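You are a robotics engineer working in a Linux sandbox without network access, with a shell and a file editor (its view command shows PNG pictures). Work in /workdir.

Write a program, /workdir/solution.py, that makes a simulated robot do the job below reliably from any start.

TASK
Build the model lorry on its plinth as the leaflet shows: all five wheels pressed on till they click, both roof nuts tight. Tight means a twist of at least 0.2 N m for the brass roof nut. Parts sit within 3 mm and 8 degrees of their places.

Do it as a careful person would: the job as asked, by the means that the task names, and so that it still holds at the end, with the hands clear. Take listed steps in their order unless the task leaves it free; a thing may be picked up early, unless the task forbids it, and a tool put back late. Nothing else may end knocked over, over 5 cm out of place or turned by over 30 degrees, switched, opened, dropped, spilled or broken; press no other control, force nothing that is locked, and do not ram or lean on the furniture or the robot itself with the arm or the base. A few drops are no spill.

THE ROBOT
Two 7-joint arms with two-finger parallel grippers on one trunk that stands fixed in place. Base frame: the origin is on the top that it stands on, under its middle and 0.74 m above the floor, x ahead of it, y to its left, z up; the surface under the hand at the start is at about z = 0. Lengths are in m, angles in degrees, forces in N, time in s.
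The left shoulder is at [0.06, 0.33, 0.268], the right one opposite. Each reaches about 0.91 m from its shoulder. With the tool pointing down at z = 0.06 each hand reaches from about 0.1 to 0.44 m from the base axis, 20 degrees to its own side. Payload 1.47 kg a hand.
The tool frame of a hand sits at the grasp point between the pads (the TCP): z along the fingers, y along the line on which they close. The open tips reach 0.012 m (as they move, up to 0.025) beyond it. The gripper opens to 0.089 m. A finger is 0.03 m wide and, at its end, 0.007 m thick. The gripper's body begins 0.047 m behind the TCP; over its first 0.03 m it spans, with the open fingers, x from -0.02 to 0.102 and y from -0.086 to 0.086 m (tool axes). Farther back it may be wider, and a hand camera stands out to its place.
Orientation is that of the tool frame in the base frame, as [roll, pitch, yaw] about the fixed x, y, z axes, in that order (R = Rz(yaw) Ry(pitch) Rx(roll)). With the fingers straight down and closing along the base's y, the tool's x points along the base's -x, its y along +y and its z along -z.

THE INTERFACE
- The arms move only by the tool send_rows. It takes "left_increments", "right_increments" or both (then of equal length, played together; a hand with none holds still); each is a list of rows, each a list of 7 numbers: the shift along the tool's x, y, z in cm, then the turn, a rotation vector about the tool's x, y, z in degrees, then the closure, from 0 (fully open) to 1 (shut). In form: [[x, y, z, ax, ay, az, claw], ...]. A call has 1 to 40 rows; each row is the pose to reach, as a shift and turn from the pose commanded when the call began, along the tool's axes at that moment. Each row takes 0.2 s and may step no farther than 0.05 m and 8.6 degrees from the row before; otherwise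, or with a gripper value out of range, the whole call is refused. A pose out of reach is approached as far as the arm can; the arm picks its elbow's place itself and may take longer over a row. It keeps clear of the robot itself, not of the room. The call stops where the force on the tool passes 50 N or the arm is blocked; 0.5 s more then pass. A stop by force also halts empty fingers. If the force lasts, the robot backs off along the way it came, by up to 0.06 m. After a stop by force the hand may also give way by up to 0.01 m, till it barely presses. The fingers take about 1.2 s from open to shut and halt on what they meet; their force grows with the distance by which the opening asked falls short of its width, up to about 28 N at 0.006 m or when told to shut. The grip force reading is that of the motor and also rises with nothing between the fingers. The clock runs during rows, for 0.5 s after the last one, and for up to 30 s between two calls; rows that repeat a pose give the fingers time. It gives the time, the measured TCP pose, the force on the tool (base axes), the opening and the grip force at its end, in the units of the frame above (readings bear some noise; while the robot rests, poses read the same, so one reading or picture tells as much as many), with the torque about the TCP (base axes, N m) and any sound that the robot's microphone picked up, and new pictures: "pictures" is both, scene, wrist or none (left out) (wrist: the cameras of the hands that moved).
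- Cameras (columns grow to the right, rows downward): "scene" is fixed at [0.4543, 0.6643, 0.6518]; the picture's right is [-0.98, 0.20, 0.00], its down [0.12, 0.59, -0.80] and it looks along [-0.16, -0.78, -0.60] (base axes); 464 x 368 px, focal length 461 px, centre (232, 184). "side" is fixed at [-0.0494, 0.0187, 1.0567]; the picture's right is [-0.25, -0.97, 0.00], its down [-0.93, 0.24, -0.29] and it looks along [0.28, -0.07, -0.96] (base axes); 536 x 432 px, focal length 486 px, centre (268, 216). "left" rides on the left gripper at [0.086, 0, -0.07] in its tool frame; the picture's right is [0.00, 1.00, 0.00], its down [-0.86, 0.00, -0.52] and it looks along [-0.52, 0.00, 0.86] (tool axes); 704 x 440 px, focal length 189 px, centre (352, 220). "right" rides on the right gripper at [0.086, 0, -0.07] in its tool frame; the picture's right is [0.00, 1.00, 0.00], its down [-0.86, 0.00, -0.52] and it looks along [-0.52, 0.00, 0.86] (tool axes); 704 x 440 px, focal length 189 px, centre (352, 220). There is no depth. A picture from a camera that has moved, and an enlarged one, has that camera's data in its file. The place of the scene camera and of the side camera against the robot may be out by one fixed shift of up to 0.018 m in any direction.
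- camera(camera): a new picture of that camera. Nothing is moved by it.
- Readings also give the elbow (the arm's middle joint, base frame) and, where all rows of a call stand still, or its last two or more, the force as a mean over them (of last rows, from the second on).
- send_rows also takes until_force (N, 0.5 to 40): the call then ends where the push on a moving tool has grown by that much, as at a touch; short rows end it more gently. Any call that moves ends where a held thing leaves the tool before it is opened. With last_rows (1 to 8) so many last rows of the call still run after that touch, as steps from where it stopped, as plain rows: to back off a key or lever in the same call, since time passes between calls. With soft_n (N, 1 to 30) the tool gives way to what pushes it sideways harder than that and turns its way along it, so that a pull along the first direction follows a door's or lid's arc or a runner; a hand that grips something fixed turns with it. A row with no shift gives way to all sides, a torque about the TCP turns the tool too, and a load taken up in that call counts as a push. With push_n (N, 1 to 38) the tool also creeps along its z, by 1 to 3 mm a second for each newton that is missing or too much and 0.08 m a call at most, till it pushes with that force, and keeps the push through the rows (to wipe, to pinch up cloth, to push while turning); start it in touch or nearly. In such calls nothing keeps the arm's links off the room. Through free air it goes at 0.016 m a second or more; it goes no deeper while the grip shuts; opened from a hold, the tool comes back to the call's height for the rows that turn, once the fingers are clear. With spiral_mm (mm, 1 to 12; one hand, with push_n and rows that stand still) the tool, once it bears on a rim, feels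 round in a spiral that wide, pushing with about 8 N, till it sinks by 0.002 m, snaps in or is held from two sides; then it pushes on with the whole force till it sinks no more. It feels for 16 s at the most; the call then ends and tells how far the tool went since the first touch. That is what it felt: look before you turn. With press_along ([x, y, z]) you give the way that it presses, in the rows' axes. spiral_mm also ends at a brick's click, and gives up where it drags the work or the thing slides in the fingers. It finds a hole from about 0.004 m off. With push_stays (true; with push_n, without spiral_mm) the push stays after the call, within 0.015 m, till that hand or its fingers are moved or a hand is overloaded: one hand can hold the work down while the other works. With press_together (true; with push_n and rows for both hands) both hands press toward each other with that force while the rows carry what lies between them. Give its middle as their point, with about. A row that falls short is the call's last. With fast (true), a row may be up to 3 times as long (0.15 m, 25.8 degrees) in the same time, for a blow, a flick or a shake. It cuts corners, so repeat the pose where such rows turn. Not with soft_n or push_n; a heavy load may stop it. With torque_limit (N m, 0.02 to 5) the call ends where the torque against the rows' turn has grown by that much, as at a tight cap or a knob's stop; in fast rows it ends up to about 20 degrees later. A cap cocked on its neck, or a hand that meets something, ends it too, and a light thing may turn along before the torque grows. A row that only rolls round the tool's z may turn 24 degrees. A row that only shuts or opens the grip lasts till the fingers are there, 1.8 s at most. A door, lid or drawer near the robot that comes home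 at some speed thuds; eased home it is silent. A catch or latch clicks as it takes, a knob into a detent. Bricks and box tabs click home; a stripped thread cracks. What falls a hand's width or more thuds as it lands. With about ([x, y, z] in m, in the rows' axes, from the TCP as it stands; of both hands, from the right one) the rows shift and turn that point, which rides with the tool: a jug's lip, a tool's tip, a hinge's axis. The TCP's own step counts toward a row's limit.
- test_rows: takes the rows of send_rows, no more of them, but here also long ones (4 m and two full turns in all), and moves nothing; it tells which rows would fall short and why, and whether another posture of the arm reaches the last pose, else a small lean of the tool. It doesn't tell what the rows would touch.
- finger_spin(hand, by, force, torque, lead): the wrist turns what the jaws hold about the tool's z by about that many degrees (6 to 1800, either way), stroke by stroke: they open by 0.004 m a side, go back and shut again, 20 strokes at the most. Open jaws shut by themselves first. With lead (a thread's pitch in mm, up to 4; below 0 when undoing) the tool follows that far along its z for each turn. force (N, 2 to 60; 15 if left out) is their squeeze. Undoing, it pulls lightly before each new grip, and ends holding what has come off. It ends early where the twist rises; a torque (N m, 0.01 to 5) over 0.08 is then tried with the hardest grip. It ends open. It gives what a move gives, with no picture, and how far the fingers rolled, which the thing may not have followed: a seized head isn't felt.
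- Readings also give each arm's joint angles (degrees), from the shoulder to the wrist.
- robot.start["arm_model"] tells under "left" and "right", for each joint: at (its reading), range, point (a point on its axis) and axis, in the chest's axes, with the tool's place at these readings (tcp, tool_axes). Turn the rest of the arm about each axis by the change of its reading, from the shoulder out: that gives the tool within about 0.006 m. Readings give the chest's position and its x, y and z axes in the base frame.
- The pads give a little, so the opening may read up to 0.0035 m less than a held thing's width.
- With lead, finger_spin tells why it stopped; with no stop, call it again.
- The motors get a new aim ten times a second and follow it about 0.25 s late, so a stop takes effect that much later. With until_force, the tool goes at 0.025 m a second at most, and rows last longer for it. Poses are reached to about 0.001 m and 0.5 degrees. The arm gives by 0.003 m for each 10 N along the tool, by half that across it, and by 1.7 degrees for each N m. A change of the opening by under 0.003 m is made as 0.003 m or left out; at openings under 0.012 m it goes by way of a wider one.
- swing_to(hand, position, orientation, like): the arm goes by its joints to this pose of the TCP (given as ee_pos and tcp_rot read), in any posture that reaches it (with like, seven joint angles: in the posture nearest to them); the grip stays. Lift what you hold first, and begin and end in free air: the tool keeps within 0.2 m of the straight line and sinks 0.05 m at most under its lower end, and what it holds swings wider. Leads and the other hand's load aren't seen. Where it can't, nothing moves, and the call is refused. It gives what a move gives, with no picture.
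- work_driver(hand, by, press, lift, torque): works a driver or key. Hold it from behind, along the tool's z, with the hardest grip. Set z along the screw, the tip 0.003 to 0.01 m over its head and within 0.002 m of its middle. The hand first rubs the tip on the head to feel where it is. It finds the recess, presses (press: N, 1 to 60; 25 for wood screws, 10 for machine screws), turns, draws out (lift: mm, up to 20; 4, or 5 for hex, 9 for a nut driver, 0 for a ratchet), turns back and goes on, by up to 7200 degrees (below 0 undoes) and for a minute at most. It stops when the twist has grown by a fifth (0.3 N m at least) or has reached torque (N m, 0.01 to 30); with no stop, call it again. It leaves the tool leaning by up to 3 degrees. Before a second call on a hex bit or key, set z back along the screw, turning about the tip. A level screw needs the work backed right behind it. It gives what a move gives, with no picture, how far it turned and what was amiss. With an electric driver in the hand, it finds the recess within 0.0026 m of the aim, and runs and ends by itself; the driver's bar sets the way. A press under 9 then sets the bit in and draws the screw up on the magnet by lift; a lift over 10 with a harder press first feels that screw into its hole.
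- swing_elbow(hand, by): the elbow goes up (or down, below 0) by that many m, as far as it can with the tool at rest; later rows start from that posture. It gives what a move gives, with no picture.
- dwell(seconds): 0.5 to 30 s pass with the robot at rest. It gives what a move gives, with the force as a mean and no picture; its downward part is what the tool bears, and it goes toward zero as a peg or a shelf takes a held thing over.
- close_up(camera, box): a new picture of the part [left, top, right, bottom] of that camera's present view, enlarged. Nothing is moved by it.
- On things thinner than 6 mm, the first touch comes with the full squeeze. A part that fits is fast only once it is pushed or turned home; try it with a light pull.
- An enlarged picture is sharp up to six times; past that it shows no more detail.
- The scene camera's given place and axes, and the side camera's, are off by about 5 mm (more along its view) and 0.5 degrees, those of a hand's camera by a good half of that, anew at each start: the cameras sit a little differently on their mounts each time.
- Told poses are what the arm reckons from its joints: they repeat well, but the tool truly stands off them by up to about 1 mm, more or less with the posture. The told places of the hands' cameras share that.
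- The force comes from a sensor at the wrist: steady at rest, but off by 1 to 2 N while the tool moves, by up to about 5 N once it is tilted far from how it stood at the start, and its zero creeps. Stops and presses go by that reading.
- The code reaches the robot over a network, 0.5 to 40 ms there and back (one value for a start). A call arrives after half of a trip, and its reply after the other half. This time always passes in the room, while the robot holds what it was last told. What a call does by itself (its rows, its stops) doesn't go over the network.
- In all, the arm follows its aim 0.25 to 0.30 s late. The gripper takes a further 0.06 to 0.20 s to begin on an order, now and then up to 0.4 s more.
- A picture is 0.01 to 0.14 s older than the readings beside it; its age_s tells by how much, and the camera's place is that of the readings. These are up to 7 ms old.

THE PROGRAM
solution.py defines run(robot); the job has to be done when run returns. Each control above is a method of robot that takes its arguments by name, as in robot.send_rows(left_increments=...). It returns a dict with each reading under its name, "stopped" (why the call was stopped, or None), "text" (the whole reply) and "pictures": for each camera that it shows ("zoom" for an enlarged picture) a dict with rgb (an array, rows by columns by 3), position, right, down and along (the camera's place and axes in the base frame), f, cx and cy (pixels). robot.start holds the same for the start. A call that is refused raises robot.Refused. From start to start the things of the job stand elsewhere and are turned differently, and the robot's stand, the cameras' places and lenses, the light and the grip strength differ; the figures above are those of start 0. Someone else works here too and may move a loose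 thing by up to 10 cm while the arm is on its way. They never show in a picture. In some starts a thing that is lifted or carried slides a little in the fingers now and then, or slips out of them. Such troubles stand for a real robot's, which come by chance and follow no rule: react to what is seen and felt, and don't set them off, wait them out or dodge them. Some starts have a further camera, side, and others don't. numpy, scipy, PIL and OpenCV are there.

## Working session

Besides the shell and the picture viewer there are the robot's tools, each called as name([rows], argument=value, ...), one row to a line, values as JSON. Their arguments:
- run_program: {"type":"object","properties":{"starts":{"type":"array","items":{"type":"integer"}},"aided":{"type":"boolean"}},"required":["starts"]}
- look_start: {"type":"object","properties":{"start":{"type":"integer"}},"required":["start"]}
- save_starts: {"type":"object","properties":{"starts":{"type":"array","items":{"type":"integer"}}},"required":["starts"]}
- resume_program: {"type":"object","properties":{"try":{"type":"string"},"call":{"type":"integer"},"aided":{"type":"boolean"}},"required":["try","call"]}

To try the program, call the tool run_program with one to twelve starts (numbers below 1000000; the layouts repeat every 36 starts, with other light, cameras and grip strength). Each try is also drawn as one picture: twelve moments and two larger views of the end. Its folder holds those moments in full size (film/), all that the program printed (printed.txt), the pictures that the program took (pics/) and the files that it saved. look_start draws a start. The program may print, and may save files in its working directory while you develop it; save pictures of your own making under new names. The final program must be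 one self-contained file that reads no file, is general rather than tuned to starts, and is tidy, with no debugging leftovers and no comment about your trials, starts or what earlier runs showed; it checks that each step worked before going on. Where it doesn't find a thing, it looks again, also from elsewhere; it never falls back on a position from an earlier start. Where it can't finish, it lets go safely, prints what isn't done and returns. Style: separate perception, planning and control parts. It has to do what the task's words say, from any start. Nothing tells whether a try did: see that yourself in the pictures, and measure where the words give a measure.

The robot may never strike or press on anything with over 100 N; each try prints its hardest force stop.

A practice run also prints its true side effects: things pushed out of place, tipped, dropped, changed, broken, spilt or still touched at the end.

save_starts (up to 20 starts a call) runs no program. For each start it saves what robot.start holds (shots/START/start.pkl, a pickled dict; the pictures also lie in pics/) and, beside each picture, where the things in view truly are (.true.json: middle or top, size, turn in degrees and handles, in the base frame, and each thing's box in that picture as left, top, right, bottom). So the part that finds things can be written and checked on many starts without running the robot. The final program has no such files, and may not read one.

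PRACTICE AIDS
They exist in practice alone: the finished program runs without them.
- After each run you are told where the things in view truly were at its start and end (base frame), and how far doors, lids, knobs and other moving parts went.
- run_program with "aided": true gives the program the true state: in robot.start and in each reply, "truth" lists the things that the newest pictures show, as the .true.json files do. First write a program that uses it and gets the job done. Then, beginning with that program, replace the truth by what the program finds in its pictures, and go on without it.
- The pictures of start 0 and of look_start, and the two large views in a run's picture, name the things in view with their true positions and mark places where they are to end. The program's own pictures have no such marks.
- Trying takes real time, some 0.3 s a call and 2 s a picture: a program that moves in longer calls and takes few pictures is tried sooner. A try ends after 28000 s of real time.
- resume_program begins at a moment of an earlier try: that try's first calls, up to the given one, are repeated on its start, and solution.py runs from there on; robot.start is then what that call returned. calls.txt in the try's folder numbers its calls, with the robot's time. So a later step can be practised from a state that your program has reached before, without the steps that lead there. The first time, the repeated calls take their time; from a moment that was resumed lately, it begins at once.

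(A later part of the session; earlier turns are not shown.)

```bash
cd /workdir && cp solution.py solution_clean_045.py && grep -n -E "open\(|print\(|np\.save|imwrite|pickle|truth" solution.py; python -c "import ast;ast.parse(open('solution.py').read());import solution;print('ok')"; tail -n 60 solution.py
```

```text
1987:def footprint(points):
2192:        taken = [*reserved, *(footprint(thing.corners) for thing in self.bench.standing if thing is not part)]
2309:                if helps and (move := self._removal(group, footprint(cuboid(part.middle, 0.1)))):
2315:        others = [footprint(thing.corners) for thing in self.bench.standing if thing is not part]
2340:        ground = footprint(padded(chassis.corners, 15 * MM))
2342:                  or part.stray and cv2.intersectConvexConvex(ground, footprint(part.corners))[0] > 0]
2363:        others = {other: footprint(other.corners) for other in self.bench.standing if other is not thing}
2374:            swept = footprint(np.vstack([padded(carry(site, thing.kind.shape.corners), margin * MM)
3069:                print(f"At the {step.kind.name}: {setback}.")
3170:                    print(f"At the end: {setback}.")
3172:        print("Not done: " + ", ".join(names) + "." if names else "The lorry is built.")
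ok
            return None
        move = self.arranger.better_site(self.remaining)
        self.site = None if move else self.bench.chassis.pose
        return move

    def fetching(self, step):
        """The next move toward having a part in a step's place. A rack is drawn aside once at most."""
        loose = [part for part in self.bench.placed if part.kind not in BASES and part not in self.fitted.values()]
        if move := self.arranger.tidying(loose, step):
            return move
        parts = [part for part in loose if part.kind is step.kind]
        move = self.planner.next_move(parts, step)
        rack = self.bench.all(WHEEL_RACK)[0]
        if (not move or move.cost > 2.2) and not self.towed and any(part.bearer is rack for part in parts):
            move = self.arranger.towing(rack) or move
        move = move or next(filter(None, map(self.arranger.clearing, parts)), None)
        if not move and self.reach.slack:
            last_resort = self.reach.slack + self.MORE_SLACK > self.MOST_SLACK
            movable = [part for part in parts if part.stray or last_resort and not part.bearer]
            move = next(filter(None, map(self.arranger.dragging, movable)), None)
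        if move is None:
            raise DeadEnd(f"no {step.kind.name} can be brought to its place")
        return move

    def get_rid(self, arm, step=None):
        """Go on with a part that a setback has left in the hand: two more tries at its place, then a stop for it."""
        again = step and arm.held.kind is step.kind and self.planner.putting(arm, step)
        places = [step] * 2 * bool(again) + list(self.planner.stowing(arm))
        if not places:
            raise DeadEnd(f"nowhere to put the {arm.held.kind.name}")
        self.tries_in_hand += 1
        self.fitter.set_down(arm, places[min(self.tries_in_hand, len(places)) - 1])

    def make_fast(self, step, part, clicks):
        if step.kind is NUT:
            self.fastener.screw(step, part)
        elif step.kind in (WHEEL, STEERING_WHEEL):
            if self.clicks == clicks:
                (self.fastener.squeeze if step.kind is WHEEL else self.fastener.press)(step, part)
            if self.clicks == clicks:
                raise Setback(f"the {step.kind.name} has not clicked")
        part.put(part.kind.nearest(step.pose(), part.mounting), part.bearer)
        self.fitted[step] = part
        return True

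    def finish(self):
        """Put down what is still held, take the hands away and tell what is not done."""
        for arm in list(self.arms):
            for action in (self.get_rid, self.fitter.let_go, self.pilot.park):
                try:
                    if arm.held or action == self.pilot.park:
                        action(arm)
                except Setback as setback:
                    print(f"At the end: {setback}.")
        names = [step.kind.name for step in self.remaining]
        print("Not done: " + ", ".join(names) + "." if names else "The lorry is built.")


def run(robot):
    Builder(robot).build()
```

run_program(starts=[400,401,402,403,404,405,406,407,408,409,410,411])

```text
start 400: the program ran to its end; ended at 1252 s after 841 calls; force stops 1, the hardest at 73 N; side effects: none; picture: runs/045_start400/film.png
truly, at the start (base frame, m): lorry chassis middle [0.186, -0.085, 0.067], turned 116.0 degrees; small clockwork unit middle [0.371, 0.103, 0.019], turned 109.0 degrees; teal bonnet middle [0.563, 0.149, 0.016], turned 33.0 degrees; brass radiator middle [0.492, -0.015, 0.021], turned -27.0 degrees; red cab seat middle [0.339, 0.019, 0.02], turned -39.0 degrees; cream cab roof middle [0.426, -0.15, 0.005], turned 34.0 degrees; wooden load bed middle [0.223, -0.294, 0.025], turned -81.0 degrees; teal sideboard middle [0.361, -0.264, 0.024], turned -119.0 degrees; teal sideboard middle [0.392, -0.281, 0.024], turned -119.0 degrees; cream tailboard middle [0.424, -0.299, 0.024], turned -119.0 degrees; lorry wheel middle [0.327, 0.276, 0.026], turned -115.0 degrees; lorry wheel middle [0.295, 0.207, 0.026], turned -115.0 degrees; lorry wheel middle [0.368, 0.257, 0.026], turned -115.0 degrees; lorry wheel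 middle [0.337, 0.188, 0.026], turned -115.0 degrees; steering wheel middle [0.408, 0.019, 0.005], turned -19.0 degrees; brass roof nut middle [0.332, -0.116, 0.007], turned 107.0 degrees
truly, at the end (base frame, m): lorry chassis middle [0.173, -0.031, 0.067], turned 85.0 degrees; small clockwork unit middle [0.166, -0.113, 0.075], turned -95.0 degrees; teal bonnet middle [0.167, -0.114, 0.072], turned 85.0 degrees; brass radiator middle [0.164, -0.14, 0.077], turned -95.0 degrees; red cab seat middle [0.172, -0.039, 0.076], turned 85.0 degrees; cream cab roof middle [0.171, -0.057, 0.119], turned -5.0 degrees; wooden load bed middle [0.179, 0.033, 0.081], turned 85.0 degrees; teal sideboard middle [0.201, 0.025, 0.076], turned -94.0 degrees; teal sideboard middle [0.155, 0.029, 0.076], turned -95.0 degrees; cream tailboard middle [0.182, 0.077, 0.076], turned -5.0 degrees; lorry wheel middle [0.208, -0.117, 0.045], turned 85.0 degrees; lorry wheel middle [0.221, 0.035, 0.045], turned -95.0 degrees; lorry wheel middle [0.125, -0.11, 0.045], turned 85.0 degrees; lorry wheel middle [0.138, 0.043, 0.045], turned 85.0 degrees; steering wheel middle [0.17, -0.075, 0.093], turned -129.0 degrees; brass roof nut middle [0.145, -0.055, 0.13], turned 72.0 degrees
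At the wheel: the left hand cannot get down there.
At the wheel: the left hand cannot get down there.
At the wheel: the left hand cannot get down there.
At the wheel: the left hand did not arrive.
At the wheel: the chassis has been moved.
At the load bed: the load bed slipped from the left hand.
At the nut: the nut slipped from the left hand.
The lorry is built.

start 401: the program ran to its end; ended at 1127 s after 759 calls; force stops 0; side effects: none; picture: runs/045_start401/film.png
truly, at the start (base frame, m): lorry chassis middle [0.332, -0.376, 0.067], turned 89.0 degrees; small clockwork unit middle [0.565, -0.099, 0.019], turned -20.0 degrees; teal bonnet middle [0.425, -0.117, 0.016], turned -91.0 degrees; brass radiator middle [0.431, -0.441, 0.021], turned 118.0 degrees; red cab seat middle [0.493, -0.059, 0.02], turned 43.0 degrees; cream cab roof middle [0.501, -0.416, 0.005], turned -94.0 degrees; wooden load bed middle [0.468, -0.558, 0.025], turned 34.0 degrees; teal sideboard middle [0.222, -0.569, 0.024], turned -97.0 degrees; teal sideboard middle [0.258, -0.573, 0.024], turned -97.0 degrees; cream tailboard middle [0.294, -0.578, 0.024], turned -97.0 degrees; lorry wheel middle [0.278, -0.093, 0.026], turned -94.0 degrees; lorry wheel middle [0.273, -0.169, 0.026], turned -94.0 degrees; lorry wheel middle [0.324, -0.097, 0.026], turned -94.0 degrees; lorry wheel middle [0.319, -0.172, 0.026], turned -94.0 degrees; steering wheel middle [0.21, -0.351, 0.005], turned -30.0 degrees; brass roof nut middle [0.354, -0.692, 0.007], turned 102.0 degrees
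truly, at the end (base frame, m): lorry chassis middle [0.352, -0.395, 0.067], turned 74.0 degrees; small clockwork unit middle [0.33, -0.475, 0.075], turned 74.0 degrees; teal bonnet middle [0.331, -0.475, 0.072], turned -105.0 degrees; brass radiator middle [0.323, -0.501, 0.077], turned 74.0 degrees; red cab seat middle [0.351, -0.402, 0.076], turned 74.0 degrees; cream cab roof middle [0.345, -0.421, 0.119], turned -16.0 degrees; wooden load bed middle [0.369, -0.334, 0.081], turned 75.0 degrees; teal sideboard middle [0.39, -0.346, 0.076], turned -105.0 degrees; teal sideboard middle [0.346, -0.334, 0.076], turned -105.0 degrees; cream tailboard middle [0.382, -0.292, 0.076], turned -14.0 degrees; lorry wheel middle [0.29, -0.464, 0.045], turned -106.0 degrees; lorry wheel middle [0.411, -0.338, 0.045], turned 74.0 degrees; lorry wheel middle [0.331, -0.316, 0.045], turned 74.0 degrees; lorry wheel middle [0.37, -0.486, 0.045], turned -106.0 degrees; steering wheel middle [0.34, -0.437, 0.093], turned -121.0 degrees; brass roof nut middle [0.37, -0.428, 0.13], turned 175.0 degrees
At the roof: no roof can be brought to its place.
At the roof: no roof can be brought to its place.
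At the roof: no roof can be brought to its place.
At the nut: the fingers missed the nut.
The lorry is built.

start 402: the program ran to its end; ended at 1178 s after 784 calls; force stops 0; side effects: none; picture: runs/045_start402/film.png
truly, at the start (base frame, m): lorry chassis middle [0.242, -0.081, 0.067], turned 175.0 degrees; small clockwork unit middle [0.125, 0.053, 0.019], turned -61.0 degrees; teal bonnet middle [0.17, 0.271, 0.016], turned -164.0 degrees; brass radiator middle [0.251, 0.009, 0.021], turned 90.0 degrees; red cab seat middle [0.457, 0.29, 0.02], turned -107.0 degrees; cream cab roof middle [0.456, 0.001, 0.005], turned 120.0 degrees; wooden load bed middle [0.405, -0.428, 0.025], turned -76.0 degrees; teal sideboard middle [0.218, -0.325, 0.024], turned -80.0 degrees; teal sideboard middle [0.253, -0.318, 0.024], turned -80.0 degrees; cream tailboard middle [0.288, -0.312, 0.024], turned -80.0 degrees; lorry wheel middle [0.364, 0.206, 0.026], turned -125.0 degrees; lorry wheel middle [0.32, 0.144, 0.026], turned -125.0 degrees; lorry wheel middle [0.402, 0.179, 0.026], turned -125.0 degrees; lorry wheel middle [0.358, 0.117, 0.026], turned -125.0 degrees; steering wheel middle [0.465, 0.098, 0.005], turned -60.0 degrees; brass roof nut middle [0.494, -0.339, 0.007], turned 120.0 degrees
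truly, at the end (base frame, m): lorry chassis middle [0.242, -0.081, 0.067], turned 175.0 degrees; small clockwork unit middle [0.325, -0.089, 0.075], turned -5.0 degrees; teal bonnet middle [0.325, -0.088, 0.072], turned 175.0 degrees; brass radiator middle [0.35, -0.091, 0.077], turned -5.0 degrees; red cab seat middle [0.249, -0.082, 0.076], turned 175.0 degrees; cream cab roof middle [0.268, -0.084, 0.119], turned 85.0 degrees; wooden load bed middle [0.179, -0.076, 0.081], turned 175.0 degrees; teal sideboard middle [0.182, -0.099, 0.076], turned -5.0 degrees; teal sideboard middle [0.187, -0.053, 0.076], turned -4.0 degrees; cream tailboard middle [0.135, -0.072, 0.076], turned -96.0 degrees; lorry wheel middle [0.328, -0.047, 0.045], turned -5.0 degrees; lorry wheel middle [0.176, -0.034, 0.045], turned 175.0 degrees; lorry wheel middle [0.321, -0.13, 0.045], turned 175.0 degrees; lorry wheel middle [0.168, -0.116, 0.045], turned -5.0 degrees; steering wheel middle [0.285, -0.085, 0.093], turned -110.0 degrees; brass roof nut middle [0.271, -0.058, 0.13], turned -161.0 degrees
At the seat: the seat does not go in.
At the nut: the fingers missed the nut.
The lorry is built.

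start 403: the program ran to its end; ended at 973 s after 671 calls; force stops 0; side effects: none; picture: runs/045_start403/film.png
truly, at the start (base frame, m): lorry chassis middle [0.37, -0.39, 0.067], turned 77.0 degrees; small clockwork unit middle [0.442, -0.14, 0.019], turned 22.0 degrees; teal bonnet middle [0.585, -0.103, 0.016], turned 147.0 degrees; brass radiator middle [0.309, -0.19, 0.021], turned -74.0 degrees; red cab seat middle [0.502, -0.349, 0.02], turned -106.0 degrees; cream cab roof middle [0.499, -0.46, 0.005], turned -94.0 degrees; wooden load bed middle [0.389, -0.719, 0.025], turned 98.0 degrees; teal sideboard middle [0.177, -0.619, 0.024], turned -110.0 degrees; teal sideboard middle [0.211, -0.632, 0.024], turned -110.0 degrees; cream tailboard middle [0.244, -0.644, 0.024], turned -110.0 degrees; lorry wheel middle [0.158, -0.138, 0.026], turned -78.0 degrees; lorry wheel middle [0.174, -0.212, 0.026], turned -78.0 degrees; lorry wheel middle [0.203, -0.128, 0.026], turned -78.0 degrees; lorry wheel middle [0.219, -0.202, 0.026], turned -78.0 degrees; steering wheel middle [0.431, -0.08, 0.005], turned 59.0 degrees; brass roof nut middle [0.236, -0.433, 0.007], turned -96.0 degrees
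truly, at the end (base frame, m): lorry chassis middle [0.369, -0.39, 0.067], turned 76.0 degrees; small clockwork unit middle [0.349, -0.471, 0.075], turned -104.0 degrees; teal bonnet middle [0.349, -0.47, 0.072], turned 76.0 degrees; brass radiator middle [0.343, -0.496, 0.077], turned 76.0 degrees; red cab seat middle [0.367, -0.397, 0.076], turned 76.0 degrees; cream cab roof middle [0.363, -0.416, 0.119], turned -14.0 degrees; wooden load bed middle [0.384, -0.328, 0.081], turned 76.0 degrees; teal sideboard middle [0.405, -0.339, 0.076], turned -104.0 degrees; teal sideboard middle [0.36, -0.329, 0.076], turned -104.0 degrees; cream tailboard middle [0.394, -0.286, 0.076], turned 166.0 degrees; lorry wheel middle [0.426, -0.331, 0.045], turned 76.0 degrees; lorry wheel middle [0.345, -0.312, 0.045], turned 76.0 degrees; lorry wheel middle [0.39, -0.48, 0.045], turned -104.0 degrees; lorry wheel middle [0.309, -0.461, 0.045], turned 76.0 degrees; steering wheel middle [0.359, -0.432, 0.093], turned -75.0 degrees; brass roof nut middle [0.338, -0.41, 0.13], turned -97.0 degrees
The lorry is built.

start 404: the program ran to its end; ended at 1332 s after 841 calls; force stops 0; side effects: none; picture: runs/045_start404/film.png
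truly, at the start (base frame, m): lorry chassis middle [0.31, 0.0, 0.067], turned -90.0 degrees; small clockwork unit middle [0.141, 0.064, 0.019], turned 1.0 degrees; teal bonnet middle [0.391, 0.315, 0.016], turned -13.0 degrees; brass radiator middle [0.133, 0.199, 0.021], turned 154.0 degrees; red cab seat middle [0.204, 0.127, 0.02], turned -116.0 degrees; cream cab roof middle [0.189, -0.14, 0.005], turned -94.0 degrees; wooden load bed middle [0.433, -0.282, 0.025], turned -26.0 degrees; teal sideboard middle [0.172, -0.248, 0.024], turned -102.0 degrees; teal sideboard middle [0.207, -0.256, 0.024], turned -102.0 degrees; cream tailboard middle [0.242, -0.263, 0.024], turned -102.0 degrees; lorry wheel middle [0.22, 0.311, 0.026], turned -67.0 degrees; lorry wheel middle [0.25, 0.241, 0.026], turned -67.0 degrees; lorry wheel middle [0.262, 0.329, 0.026], turned -67.0 degrees; lorry wheel middle [0.292, 0.259, 0.026], turned -67.0 degrees; steering wheel middle [0.174, -0.053, 0.005], turned -1.0 degrees; brass roof nut middle [0.439, -0.192, 0.007], turned -96.0 degrees
truly, at the end (base frame, m): lorry chassis middle [0.312, 0.0, 0.067], turned -89.0 degrees; small clockwork unit middle [0.312, 0.083, 0.075], turned -89.0 degrees; teal bonnet middle [0.312, 0.083, 0.072], turned -90.0 degrees; brass radiator middle [0.311, 0.109, 0.077], turned -89.0 degrees; red cab seat middle [0.313, 0.008, 0.076], turned -90.0 degrees; cream cab roof middle [0.312, 0.027, 0.119], turned -180.0 degrees; wooden load bed middle [0.313, -0.064, 0.081], turned -89.0 degrees; teal sideboard middle [0.335, -0.058, 0.076], turned -90.0 degrees; teal sideboard middle [0.289, -0.058, 0.076], turned -89.0 degrees; cream tailboard middle [0.313, -0.108, 0.076], turned -180.0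 degrees; lorry wheel middle [0.355, -0.069, 0.045], turned 91.0 degrees; lorry wheel middle [0.27, 0.083, 0.045], turned 91.0 degrees; lorry wheel middle [0.272, -0.07, 0.045], turned -89.0 degrees; lorry wheel middle [0.353, 0.084, 0.045], turned 91.0 degrees; steering wheel middle [0.312, 0.044, 0.093], turned -60.0 degrees; brass roof nut middle [0.286, 0.027, 0.13], turned 51.0 degrees
At the roof: the roof slipped from the left hand.
At the roof: the roof has been moved.
At the roof: the right arm was stopped: stopped (right hand): the arm was blocked (forearm on something outside); the commanded pose is now the measured one.
At the roof: the right hand did not arrive.
The lorry is built.

start 405: the program ran to its end; ended at 1107 s after 766 calls; force stops 0; side effects: none; picture: runs/045_start405/film.png
truly, at the start (base frame, m): lorry chassis middle [0.22, -0.372, 0.067], turned -80.0 degrees; small clockwork unit middle [0.471, -0.276, 0.019], turned -36.0 degrees; teal bonnet middle [0.354, -0.419, 0.016], turned 79.0 degrees; brass radiator middle [0.566, -0.107, 0.021], turned -31.0 degrees; red cab seat middle [0.448, -0.061, 0.02], turned -47.0 degrees; cream cab roof middle [0.439, -0.455, 0.005], turned 15.0 degrees; wooden load bed middle [0.458, -0.666, 0.025], turned -177.0 degrees; teal sideboard middle [0.236, -0.644, 0.024], turned -83.0 degrees; teal sideboard middle [0.271, -0.64, 0.024], turned -83.0 degrees; cream tailboard middle [0.307, -0.636, 0.024], turned -84.0 degrees; lorry wheel middle [0.267, -0.107, 0.026], turned -67.0 degrees; lorry wheel middle [0.296, -0.177, 0.026], turned -67.0 degrees; lorry wheel middle [0.309, -0.089, 0.026], turned -67.0 degrees; lorry wheel middle [0.338, -0.159, 0.026],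 turned -67.0 degrees; steering wheel middle [0.311, -0.014, 0.005], turned 142.0 degrees; brass roof nut middle [0.36, -0.49, 0.007], turned 40.0 degrees
truly, at the end (base frame, m): lorry chassis middle [0.356, -0.375, 0.067], turned -96.0 degrees; small clockwork unit middle [0.365, -0.292, 0.075], turned -96.0 degrees; teal bonnet middle [0.365, -0.292, 0.072], turned 84.0 degrees; brass radiator middle [0.368, -0.265, 0.077], turned 84.0 degrees; red cab seat middle [0.358, -0.367, 0.076], turned -96.0 degrees; cream cab roof middle [0.36, -0.348, 0.119], turned -5.0 degrees; wooden load bed middle [0.351, -0.438, 0.081], turned -96.0 degrees; teal sideboard middle [0.329, -0.43, 0.076], turned -96.0 degrees; teal sideboard middle [0.374, -0.435, 0.076], turned -96.0 degrees; cream tailboard middle [0.346, -0.482, 0.076], turned -6.0 degrees; lorry wheel middle [0.323, -0.288, 0.045], turned 84.0 degrees; lorry wheel middle [0.391, -0.448, 0.045], turned -96.0 degrees; lorry wheel middle [0.406, -0.296, 0.045], turned -96.0 degrees; lorry wheel middle [0.308, -0.44, 0.045], turned 84.0 degrees; steering wheel middle [0.361, -0.331, 0.093], turned -148.0 degrees; brass roof nut middle [0.333, -0.345, 0.13], turned -178.0 degrees
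The lorry is built.

start 406: the program ran to its end; ended at 1098 s after 697 calls; force stops 0; side effects: none; picture: runs/045_start406/film.png
truly, at the start (base frame, m): lorry chassis middle [0.359, -0.021, 0.067], turned 90.0 degrees; small clockwork unit middle [0.174, 0.148, 0.019], turned 180.0 degrees; teal bonnet middle [0.372, 0.193, 0.016], turned -85.0 degrees; brass radiator middle [0.285, 0.167, 0.021], turned 35.0 degrees; red cab seat middle [0.362, 0.306, 0.02], turned -58.0 degrees; cream cab roof middle [0.138, 0.019, 0.005], turned -2.0 degrees; wooden load bed middle [0.316, -0.409, 0.025], turned 175.0 degrees; teal sideboard middle [0.205, -0.217, 0.024], turned -87.0 degrees; teal sideboard middle [0.241, -0.215, 0.024], turned -87.0 degrees; cream tailboard middle [0.277, -0.213, 0.024], turned -87.0 degrees; lorry wheel middle [0.215, 0.326, 0.026], turned -86.0 degrees; lorry wheel middle [0.22, 0.25, 0.026], turned -86.0 degrees; lorry wheel middle [0.261, 0.329, 0.026], turned -86.0 degrees; lorry wheel middle [0.266, 0.253, 0.026], turned -86.0 degrees; steering wheel middle [0.136, 0.254, 0.005], turned 173.0 degrees; brass roof nut middle [0.447, -0.17, 0.007], turned -173.0 degrees
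truly, at the end (base frame, m): lorry chassis middle [0.359, -0.02, 0.067], turned 90.0 degrees; small clockwork unit middle [0.358, -0.104, 0.075], turned 90.0 degrees; teal bonnet middle [0.359, -0.105, 0.072], turned -91.0 degrees; brass radiator middle [0.358, -0.13, 0.077], turned -91.0 degrees; red cab seat middle [0.359, -0.028, 0.076], turned 90.0 degrees; cream cab roof middle [0.358, -0.048, 0.119], turned 0.0 degrees; wooden load bed middle [0.36, 0.043, 0.081], turned 90.0 degrees; teal sideboard middle [0.337, 0.037, 0.076], turned -90.0 degrees; teal sideboard middle [0.383, 0.037, 0.076], turned -90.0 degrees; cream tailboard middle [0.36, 0.087, 0.076], turned 0.0 degrees; lorry wheel middle [0.318, 0.05, 0.045], turned 90.0 degrees; lorry wheel middle [0.317, -0.103, 0.045], turned 90.0 degrees; lorry wheel middle [0.401, 0.049, 0.045], turned 90.0 degrees; lorry wheel middle [0.4, -0.104, 0.045], turned -90.0 degrees; steering wheel middle [0.358, -0.064, 0.093], turned 113.0 degrees; brass roof nut middle [0.333, -0.047, 0.13], turned 45.0 degrees
The lorry is built.

start 407: the program ran to its end; ended at 1047 s after 690 calls; force stops 0; side effects: none; picture: runs/045_start407/film.png
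truly, at the start (base frame, m): lorry chassis middle [0.36, -0.05, 0.067], turned -90.0 degrees; small clockwork unit middle [0.371, 0.278, 0.019], turned -173.0 degrees; teal bonnet middle [0.28, 0.219, 0.016], turned 98.0 degrees; brass radiator middle [0.467, 0.059, 0.021], turned -19.0 degrees; red cab seat middle [0.411, 0.205, 0.02], turned 150.0 degrees; cream cab roof middle [0.675, -0.328, 0.005], turned 8.0 degrees; wooden load bed middle [0.451, -0.408, 0.025], turned -41.0 degrees; teal sideboard middle [0.178, -0.173, 0.024], turned -76.0 degrees; teal sideboard middle [0.213, -0.164, 0.024], turned -76.0 degrees; cream tailboard middle [0.248, -0.156, 0.024], turned -76.0 degrees; lorry wheel middle [0.115, 0.194, 0.026], turned -77.0 degrees; lorry wheel middle [0.132, 0.12, 0.026], turned -77.0 degrees; lorry wheel middle [0.16, 0.205, 0.026], turned -77.0 degrees; lorry wheel middle [0.177, 0.131, 0.026], turned -77.0 degrees; steering wheel middle [0.128, -0.004, 0.005], turned -53.0 degrees; brass roof nut middle [0.566, -0.33, 0.007], turned 43.0 degrees
truly, at the end (base frame, m): lorry chassis middle [0.359, -0.049, 0.067], turned -90.0 degrees; small clockwork unit middle [0.36, 0.034, 0.075], turned 90.0 degrees; teal bonnet middle [0.36, 0.033, 0.072], turned 90.0 degrees; brass radiator middle [0.36, 0.06, 0.077], turned 90.0 degrees; red cab seat middle [0.36, -0.041, 0.076], turned -90.0 degrees; cream cab roof middle [0.36, -0.022, 0.119], turned 0.0 degrees; wooden load bed middle [0.359, -0.112, 0.081], turned -89.0 degrees; teal sideboard middle [0.336, -0.107, 0.076], turned -89.0 degrees; teal sideboard middle [0.382, -0.106, 0.076], turned -89.0 degrees; cream tailboard middle [0.36, -0.156, 0.076], turned 0.0 degrees; lorry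 wheel middle [0.4, -0.119, 0.045], turned -90.0 degrees; lorry wheel middle [0.318, 0.034, 0.045], turned 90.0 degrees; lorry wheel middle [0.317, -0.119, 0.045], turned 90.0 degrees; lorry wheel middle [0.401, 0.034, 0.045], turned -90.0 degrees; steering wheel middle [0.359, -0.005, 0.093], turned -24.0 degrees; brass roof nut middle [0.333, -0.022, 0.13], turned -14.0 degrees
At the seat: the seat is not where it was.
At the roof: no roof can be brought to its place.
At the nut: the fingers missed the nut.
The lorry is built.

start 408: the program ran to its end; ended at 1513 s after 963 calls; force stops 0; side effects: none; picture: runs/045_start408/film.png
truly, at the start (base frame, m): lorry chassis middle [0.279, -0.066, 0.067], turned -139.0 degrees; small clockwork unit middle [0.449, 0.226, 0.019], turned 164.0 degrees; teal bonnet middle [0.075, 0.075, 0.016], turned -91.0 degrees; brass radiator middle [0.561, 0.203, 0.021], turned 15.0 degrees; red cab seat middle [0.308, 0.295, 0.02], turned -35.0 degrees; cream cab roof middle [0.475, 0.025, 0.005], turned -86.0 degrees; wooden load bed middle [0.447, -0.293, 0.025], turned 113.0 degrees; teal sideboard middle [0.252, -0.256, 0.024], turned -111.0 degrees; teal sideboard middle [0.286, -0.268, 0.024], turned -111.0 degrees; cream tailboard middle [0.319, -0.281, 0.024], turned -111.0 degrees; lorry wheel middle [0.305, 0.198, 0.026], turned -106.0 degrees; lorry wheel middle [0.284, 0.125, 0.026], turned -106.0 degrees; lorry wheel middle [0.349, 0.186, 0.026], turned -106.0 degrees; lorry wheel middle [0.328, 0.112, 0.026], turned -106.0 degrees; steering wheel middle [0.649, 0.27, 0.005], turned 150.0 degrees; brass roof nut middle [0.578, -0.364, 0.007], turned -142.0 degrees
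truly, at the end (base frame, m): lorry chassis middle [0.278, -0.066, 0.067], turned -139.0 degrees; small clockwork unit middle [0.342, -0.012, 0.075], turned 41.0 degrees; teal bonnet middle [0.342, -0.012, 0.072], turned -139.0 degrees; brass radiator middle [0.362, 0.005, 0.077], turned -140.0 degrees; red cab seat middle [0.284, -0.061, 0.076], turned -140.0 degrees; cream cab roof middle [0.299, -0.049, 0.119], turned 131.0 degrees; wooden load bed middle [0.23, -0.108, 0.081], turned -139.0 degrees; teal sideboard middle [0.22, -0.087, 0.076], turned -139.0 degrees; teal sideboard middle [0.25, -0.122, 0.076], turned -138.0 degrees; cream tailboard middle [0.197, -0.137, 0.076], turned -49.0 degrees; lorry wheel middle [0.252, -0.143, 0.045], turned -139.0 degrees; lorry wheel middle [0.368, -0.044, 0.045], turned 41.0 degrees; lorry wheel middle [0.198, -0.08, 0.045], turned -139.0 degrees; lorry wheel middle [0.314, 0.019, 0.045], turned 41.0 degrees; steering wheel middle [0.312, -0.038, 0.093], turned -110.0 degrees; brass roof nut middle [0.282, -0.029, 0.13], turned 167.0 degrees
At the clockwork unit: the clockwork unit slipped from the left hand.
At the clockwork unit: no clockwork unit can be brought to its place.
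At the clockwork unit: the clockwork unit has been moved.
At the clockwork unit: the clockwork unit has been moved.
The lorry is built.

start 409: the program ran to its end; ended at 1086 s after 705 calls; force stops 0; side effects: none; picture: runs/045_start409/film.png
truly, at the start (base frame, m): lorry chassis middle [0.36, -0.05, 0.067], turned -90.0 degrees; small clockwork unit middle [0.185, 0.314, 0.019], turned 128.0 degrees; teal bonnet middle [0.22, 0.031, 0.016], turned -29.0 degrees; brass radiator middle [0.328, 0.159, 0.021], turned 116.0 degrees; red cab seat middle [0.421, 0.133, 0.02], turned -63.0 degrees; cream cab roof middle [0.553, -0.407, 0.005], turned -69.0 degrees; wooden load bed middle [0.335, -0.273, 0.025], turned -94.0 degrees; teal sideboard middle [0.183, -0.224, 0.024], turned -84.0 degrees; teal sideboard middle [0.218, -0.22, 0.024], turned -84.0 degrees; cream tailboard middle [0.254, -0.216, 0.024], turned -84.0 degrees; lorry wheel middle [0.151, 0.201, 0.026], turned -127.0 degrees; lorry wheel middle [0.106, 0.14, 0.026], turned -127.0 degrees; lorry wheel middle [0.188, 0.173, 0.026], turned -127.0 degrees; lorry wheel middle [0.143, 0.112, 0.026], turned -127.0 degrees; steering wheel middle [0.374, 0.272, 0.005], turned -79.0 degrees; brass roof nut middle [0.563, -0.326, 0.007], turned 137.0 degrees
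truly, at the end (base frame, m): lorry chassis middle [0.36, -0.05, 0.067], turned -90.0 degrees; small clockwork unit middle [0.36, 0.033, 0.075], turned -90.0 degrees; teal bonnet middle [0.361, 0.033, 0.072], turned -90.0 degrees; brass radiator middle [0.36, 0.06, 0.077], turned 90.0 degrees; red cab seat middle [0.361, -0.042, 0.076], turned -90.0 degrees; cream cab roof middle [0.361, -0.023, 0.119], turned 0.0 degrees; wooden load bed middle [0.361, -0.114, 0.081], turned -90.0 degrees; teal sideboard middle [0.384, -0.107, 0.076], turned -90.0 degrees; teal sideboard middle [0.338, -0.108, 0.076], turned -90.0 degrees; cream tailboard middle [0.361, -0.158, 0.076], turned 0.0 degrees; lorry wheel middle [0.402, -0.12, 0.045], turned -90.0 degrees; lorry wheel middle [0.319, -0.12, 0.045], turned 90.0 degrees; lorry wheel middle [0.402, 0.033, 0.045], turned -90.0 degrees; lorry wheel middle [0.319, 0.033, 0.045], turned 90.0 degrees; steering wheel middle [0.36, -0.006, 0.093], turned -67.0 degrees; brass roof nut middle [0.386, -0.023, 0.13], turned -136.0 degrees
At the steering wheel: the fingers missed the steering wheel.
The lorry is built.

start 410: the program ran to its end; ended at 975 s after 667 calls; force stops 0; side effects: none; picture: runs/045_start410/film.png
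truly, at the start (base frame, m): lorry chassis middle [0.193, -0.121, 0.067], turned 167.0 degrees; small clockwork unit middle [0.384, -0.234, 0.019], turned -35.0 degrees; teal bonnet middle [0.206, 0.037, 0.016], turned 86.0 degrees; brass radiator middle [0.378, -0.153, 0.021], turned 42.0 degrees; red cab seat middle [0.479, 0.156, 0.02], turned 86.0 degrees; cream cab roof middle [0.4, -0.031, 0.005], turned 16.0 degrees; wooden load bed middle [0.467, -0.224, 0.025], turned -78.0 degrees; teal sideboard middle [0.235, -0.438, 0.024], turned -63.0 degrees; teal sideboard middle [0.267, -0.422, 0.024], turned -63.0 degrees; cream tailboard middle [0.299, -0.405, 0.024], turned -63.0 degrees; lorry wheel middle [0.301, 0.15, 0.026], turned -64.0 degrees; lorry wheel middle [0.334, 0.081, 0.026], turned -64.0 degrees; lorry wheel middle [0.343, 0.17, 0.026], turned -64.0 degrees; lorry wheel middle [0.375, 0.101, 0.026], turned -64.0 degrees; steering wheel middle [0.504, 0.108, 0.005], turned -120.0 degrees; brass roof nut middle [0.388, -0.51, 0.007], turned -103.0 degrees
truly, at the end (base frame, m): lorry chassis middle [0.213, -0.081, 0.067], turned 152.0 degrees; small clockwork unit middle [0.287, -0.121, 0.075], turned -28.0 degrees; teal bonnet middle [0.287, -0.121, 0.072], turned 152.0 degrees; brass radiator middle [0.309, -0.133, 0.077], turned -28.0 degrees; red cab seat middle [0.22, -0.085, 0.076], turned 152.0 degrees; cream cab roof middle [0.238, -0.094, 0.119], turned 61.0 degrees; wooden load bed middle [0.158, -0.051, 0.081], turned 151.0 degrees; teal sideboard middle [0.152, -0.074, 0.076], turned 151.0 degrees; teal sideboard middle [0.175, -0.034, 0.076], turned -29.0 degrees; cream tailboard middle [0.12, -0.03, 0.076], turned 61.0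 degrees; lorry wheel middle [0.306, -0.083, 0.045], turned 152.0 degrees; lorry wheel middle [0.171, -0.011, 0.045], turned -28.0 degrees; lorry wheel middle [0.267, -0.157, 0.045], turned -28.0 degrees; lorry wheel middle [0.132, -0.084, 0.045], turned -28.0 degrees; steering wheel middle [0.252, -0.102, 0.093], turned -177.0 degrees; brass roof nut middle [0.249, -0.071, 0.13], turned 89.0 degrees
The lorry is built.

start 411: the program ran to its end; ended at 1336 s after 810 calls; force stops 0; side effects: none; picture: runs/045_start411/film.png
truly, at the start (base frame, m): lorry chassis middle [0.21, 0.0, 0.067], turned -90.0 degrees; small clockwork unit middle [0.028, 0.209, 0.019], turned 90.0 degrees; teal bonnet middle [-0.04, 0.112, 0.016], turned 179.0 degrees; brass radiator middle [0.405, 0.32, 0.021], turned 36.0 degrees; red cab seat middle [0.068, 0.064, 0.02], turned 119.0 degrees; cream cab roof middle [0.333, 0.033, 0.005], turned -98.0 degrees; wooden load bed middle [0.257, -0.402, 0.025], turned -59.0 degrees; teal sideboard middle [0.173, -0.264, 0.024], turned -81.0 degrees; teal sideboard middle [0.209, -0.258, 0.024], turned -81.0 degrees; cream tailboard middle [0.244, -0.252, 0.024], turned -81.0 degrees; lorry wheel middle [0.222, 0.317, 0.026], turned -104.0 degrees; lorry wheel middle [0.203, 0.243, 0.026], turned -104.0 degrees; lorry wheel middle [0.267, 0.306, 0.026], turned -104.0 degrees; lorry wheel middle [0.248, 0.232, 0.026], turned -104.0 degrees; steering wheel middle [0.306, 0.159, 0.005], turned 55.0 degrees; brass roof nut middle [0.316, -0.131, 0.007], turned 28.0 degrees
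truly, at the end (base frame, m): lorry chassis middle [0.21, 0.001, 0.067], turned -90.0 degrees; small clockwork unit middle [0.21, 0.084, 0.075], turned -90.0 degrees; teal bonnet middle [0.21, 0.084, 0.072], turned -90.0 degrees; brass radiator middle [0.21, 0.11, 0.077], turned 90.0 degrees; red cab seat middle [0.21, 0.008, 0.076], turned -90.0 degrees; cream cab roof middle [0.21, 0.027, 0.119], turned -180.0 degrees; wooden load bed middle [0.21, -0.063, 0.081], turned -90.0 degrees; teal sideboard middle [0.234, -0.058, 0.076], turned -91.0 degrees; teal sideboard middle [0.187, -0.057, 0.076], turned -90.0 degrees; cream tailboard middle [0.21, -0.107, 0.076], turned 0.0 degrees; lorry wheel middle [0.251, -0.069, 0.045], turned -90.0 degrees; lorry wheel middle [0.168, -0.069, 0.045], turned -90.0 degrees; lorry wheel middle [0.251, 0.084, 0.045], turned -90.0 degrees; lorry wheel middle [0.168, 0.084, 0.045], turned 90.0 degrees; steering wheel middle [0.21, 0.045, 0.093], turned 100.0 degrees; brass roof nut middle [0.184, 0.028, 0.13], turned -125.0 degrees
At the clockwork unit: the fingers missed the clockwork unit.
At the clockwork unit: the clockwork unit has been moved.
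At the clockwork unit: the clockwork unit has been moved.
At the bonnet: the right hand cannot get down there.
The lorry is built.
```

```bash
cd /workdir; ls runs/045_start400 runs/045_start400/film
```

```text
runs/045_start400:
calls.txt
film
film.png
pics
printed.txt
solution.py

runs/045_start400/film:
00_0s.png
01_37s.png
02_92s.png
03_150s.png
04_211s.png
05_295s.png
06_414s.png
07_575s.png
08_748s.png
09_922s.png
10_1079s.png
11_1252s.png
```

View /workdir/runs/045_start400/film.png

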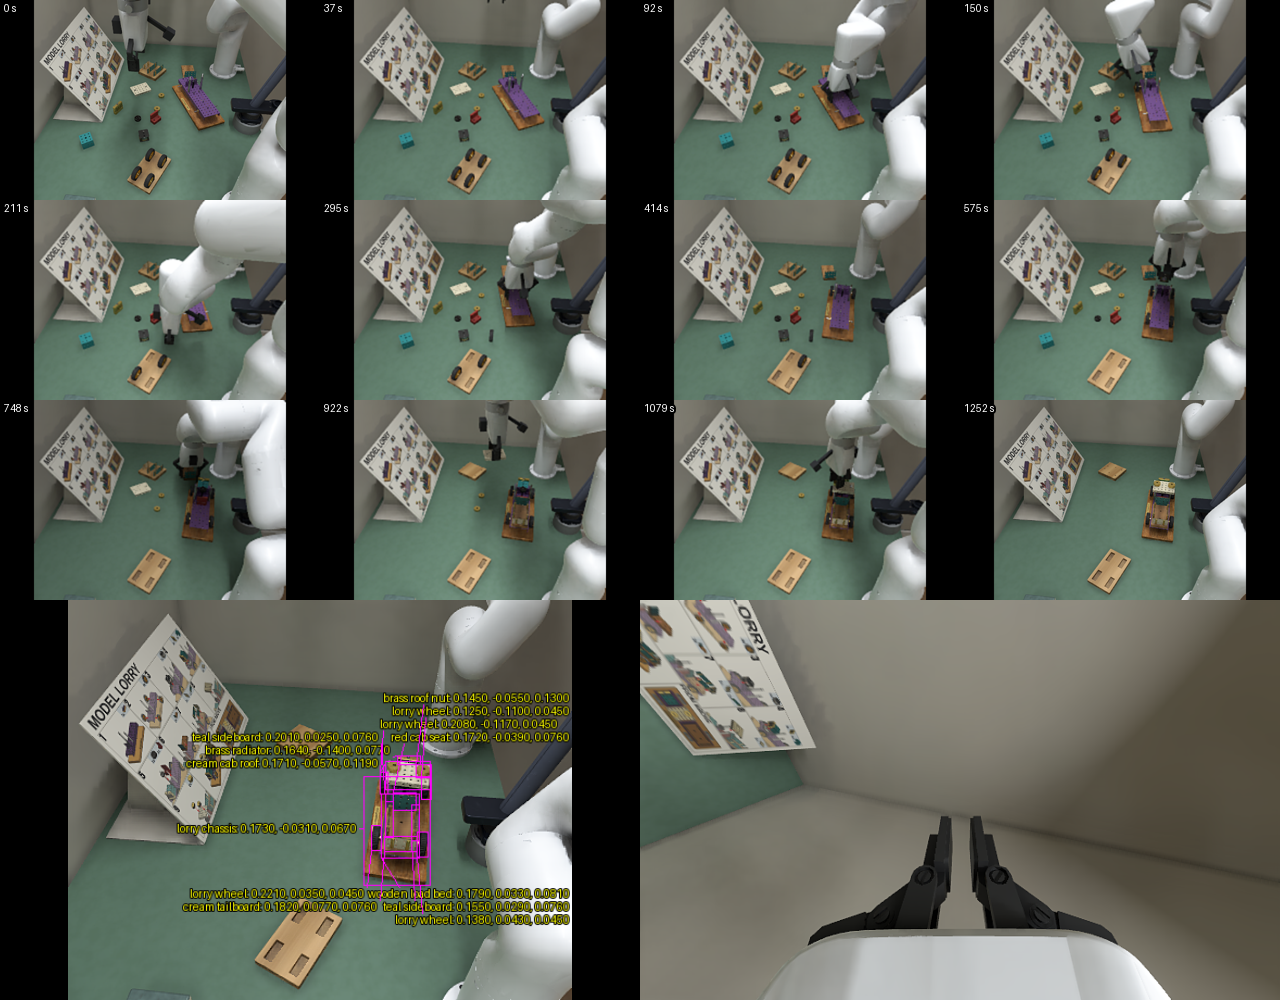

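View /workdir/runs/045_start404/film.png

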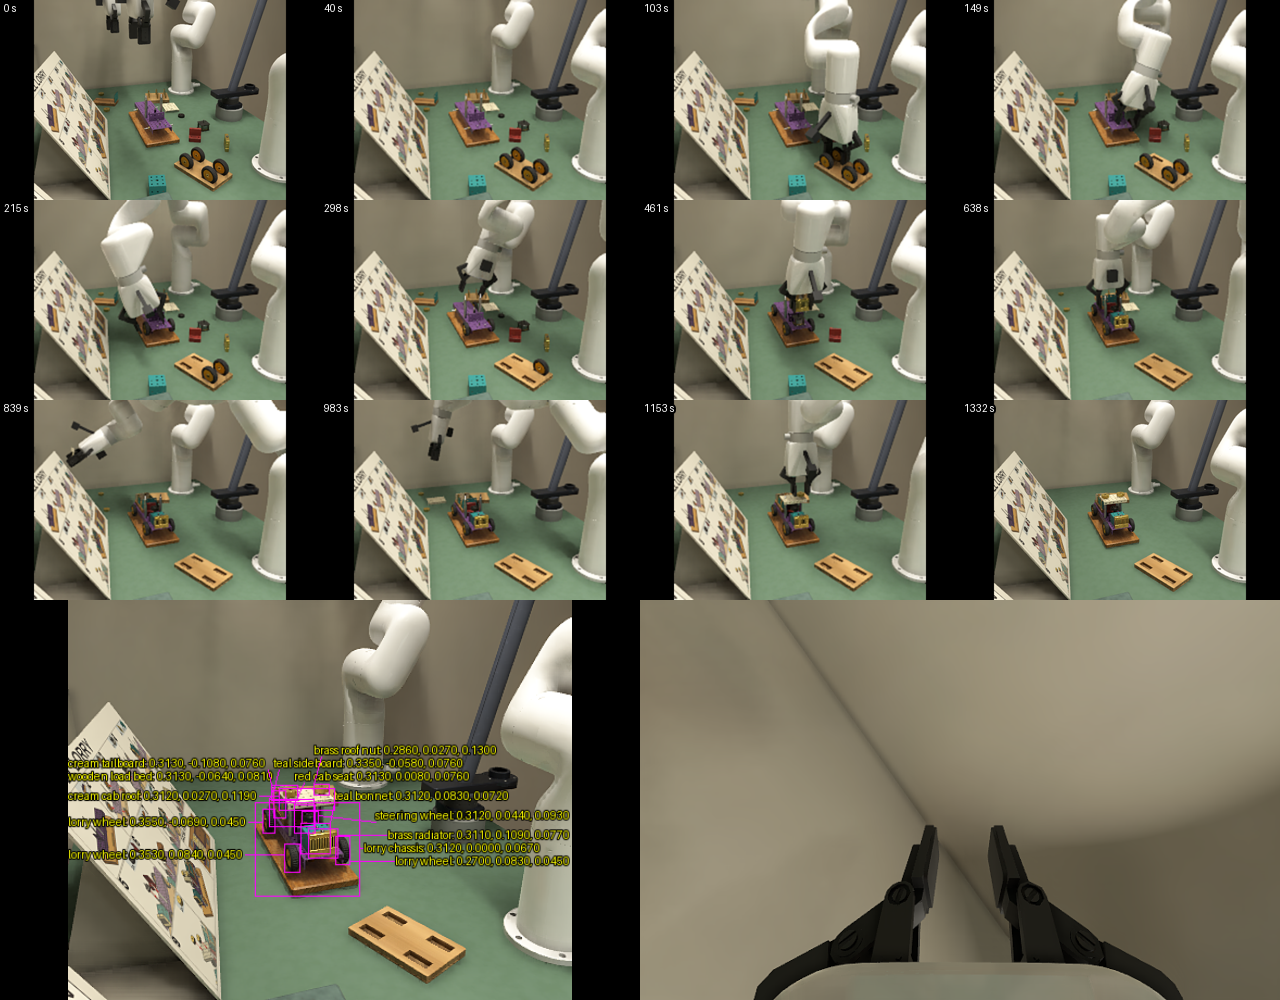

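```bash
cd /workdir && head -c 1500 runs/045_start400/calls.txt; echo; grep -n -i -E "stopp|force|block" runs/045_start400/calls.txt | head; ls runs/045_start400/pics | wc -l; ls runs/045_start400/pics | tail -5; cat runs/045_start400/printed.txt
```

```text
1 2.1 s swing_to
2 3.9 s swing_to
3 5.5 s send_rows
4 5.5 s close_up
5 5.6 s camera
6 6.0 s close_up
7 6.5 s close_up
8 7.3 s close_up
9 7.8 s close_up
10 8.6 s close_up
11 12.1 s close_up
12 12.5 s close_up
13 15.5 s swing_to
14 15.5 s camera
15 15.8 s close_up
16 17.4 s close_up
17 17.9 s close_up
18 18.2 s close_up
19 18.6 s close_up
20 21.3 s swing_to
21 21.4 s camera
22 21.6 s close_up
23 24.1 s close_up
24 24.2 s close_up
25 26.4 s swing_to
26 28.5 s swing_to
27 30.1 s send_rows
28 30.1 s close_up
29 30.2 s camera
30 30.4 s close_up
31 33.9 s swing_to
32 33.9 s camera
33 36.6 s swing_to
34 36.7 s camera
35 39.2 s swing_to
36 41.8 s swing_to
37 41.8 s camera
38 44.9 s swing_to
39 44.9 s camera
40 47.3 s swing_to
41 50.7 s swing_to
42 50.7 s camera
43 53.6 s swing_to
44 53.6 s camera
45 82.0 s swing_to
46 83.8 s swing_to
47 83.9 s test_rows
48 83.9 s camera
49 85.6 s send_rows
50 87.0 s send_rows
51 87.0 s close_up
52 88.1 s send_rows
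53 90.9 s send_rows
54 92.5 s send_rows
55 93.5 s send_rows
56 93.6 s test_rows
57 95.4 s send_rows
58 96.8 s send_rows
59 97.9 s send_rows
60 99.3 s send_rows
61 99.3 s close_up
62 105.4 s send_rows
63 107.2 s swing_to
64 109.0 s swing_to
65 109.0 s test_rows
66 109.0 s camera
67 110.5 s send_rows
68 111.9 s send_rows
69 112.0 s close_up
70 114.1 s send_rows
71 116.8 s send_rows
72 118.8 s send_rows
73 120.0 s send_rows
74 122.0 s send_rows
75 123.2 s swing_to
76 124.6 s swing_to
77 126.0 s swing_to
78 127.2 s swing_to
79 127.2 s test_rows

388
854_left.png
857_zoom.json
857_zoom.png
896_zoom.json
896_zoom.png
At the wheel: the left hand cannot get down there.
At the wheel: the left hand cannot get down there.
At the wheel: the left hand cannot get down there.
At the wheel: the left hand did not arrive.
At the wheel: the chassis has been moved.
At the load bed: the load bed slipped from the left hand.
At the nut: the nut slipped from the left hand.
The lorry is built.
```

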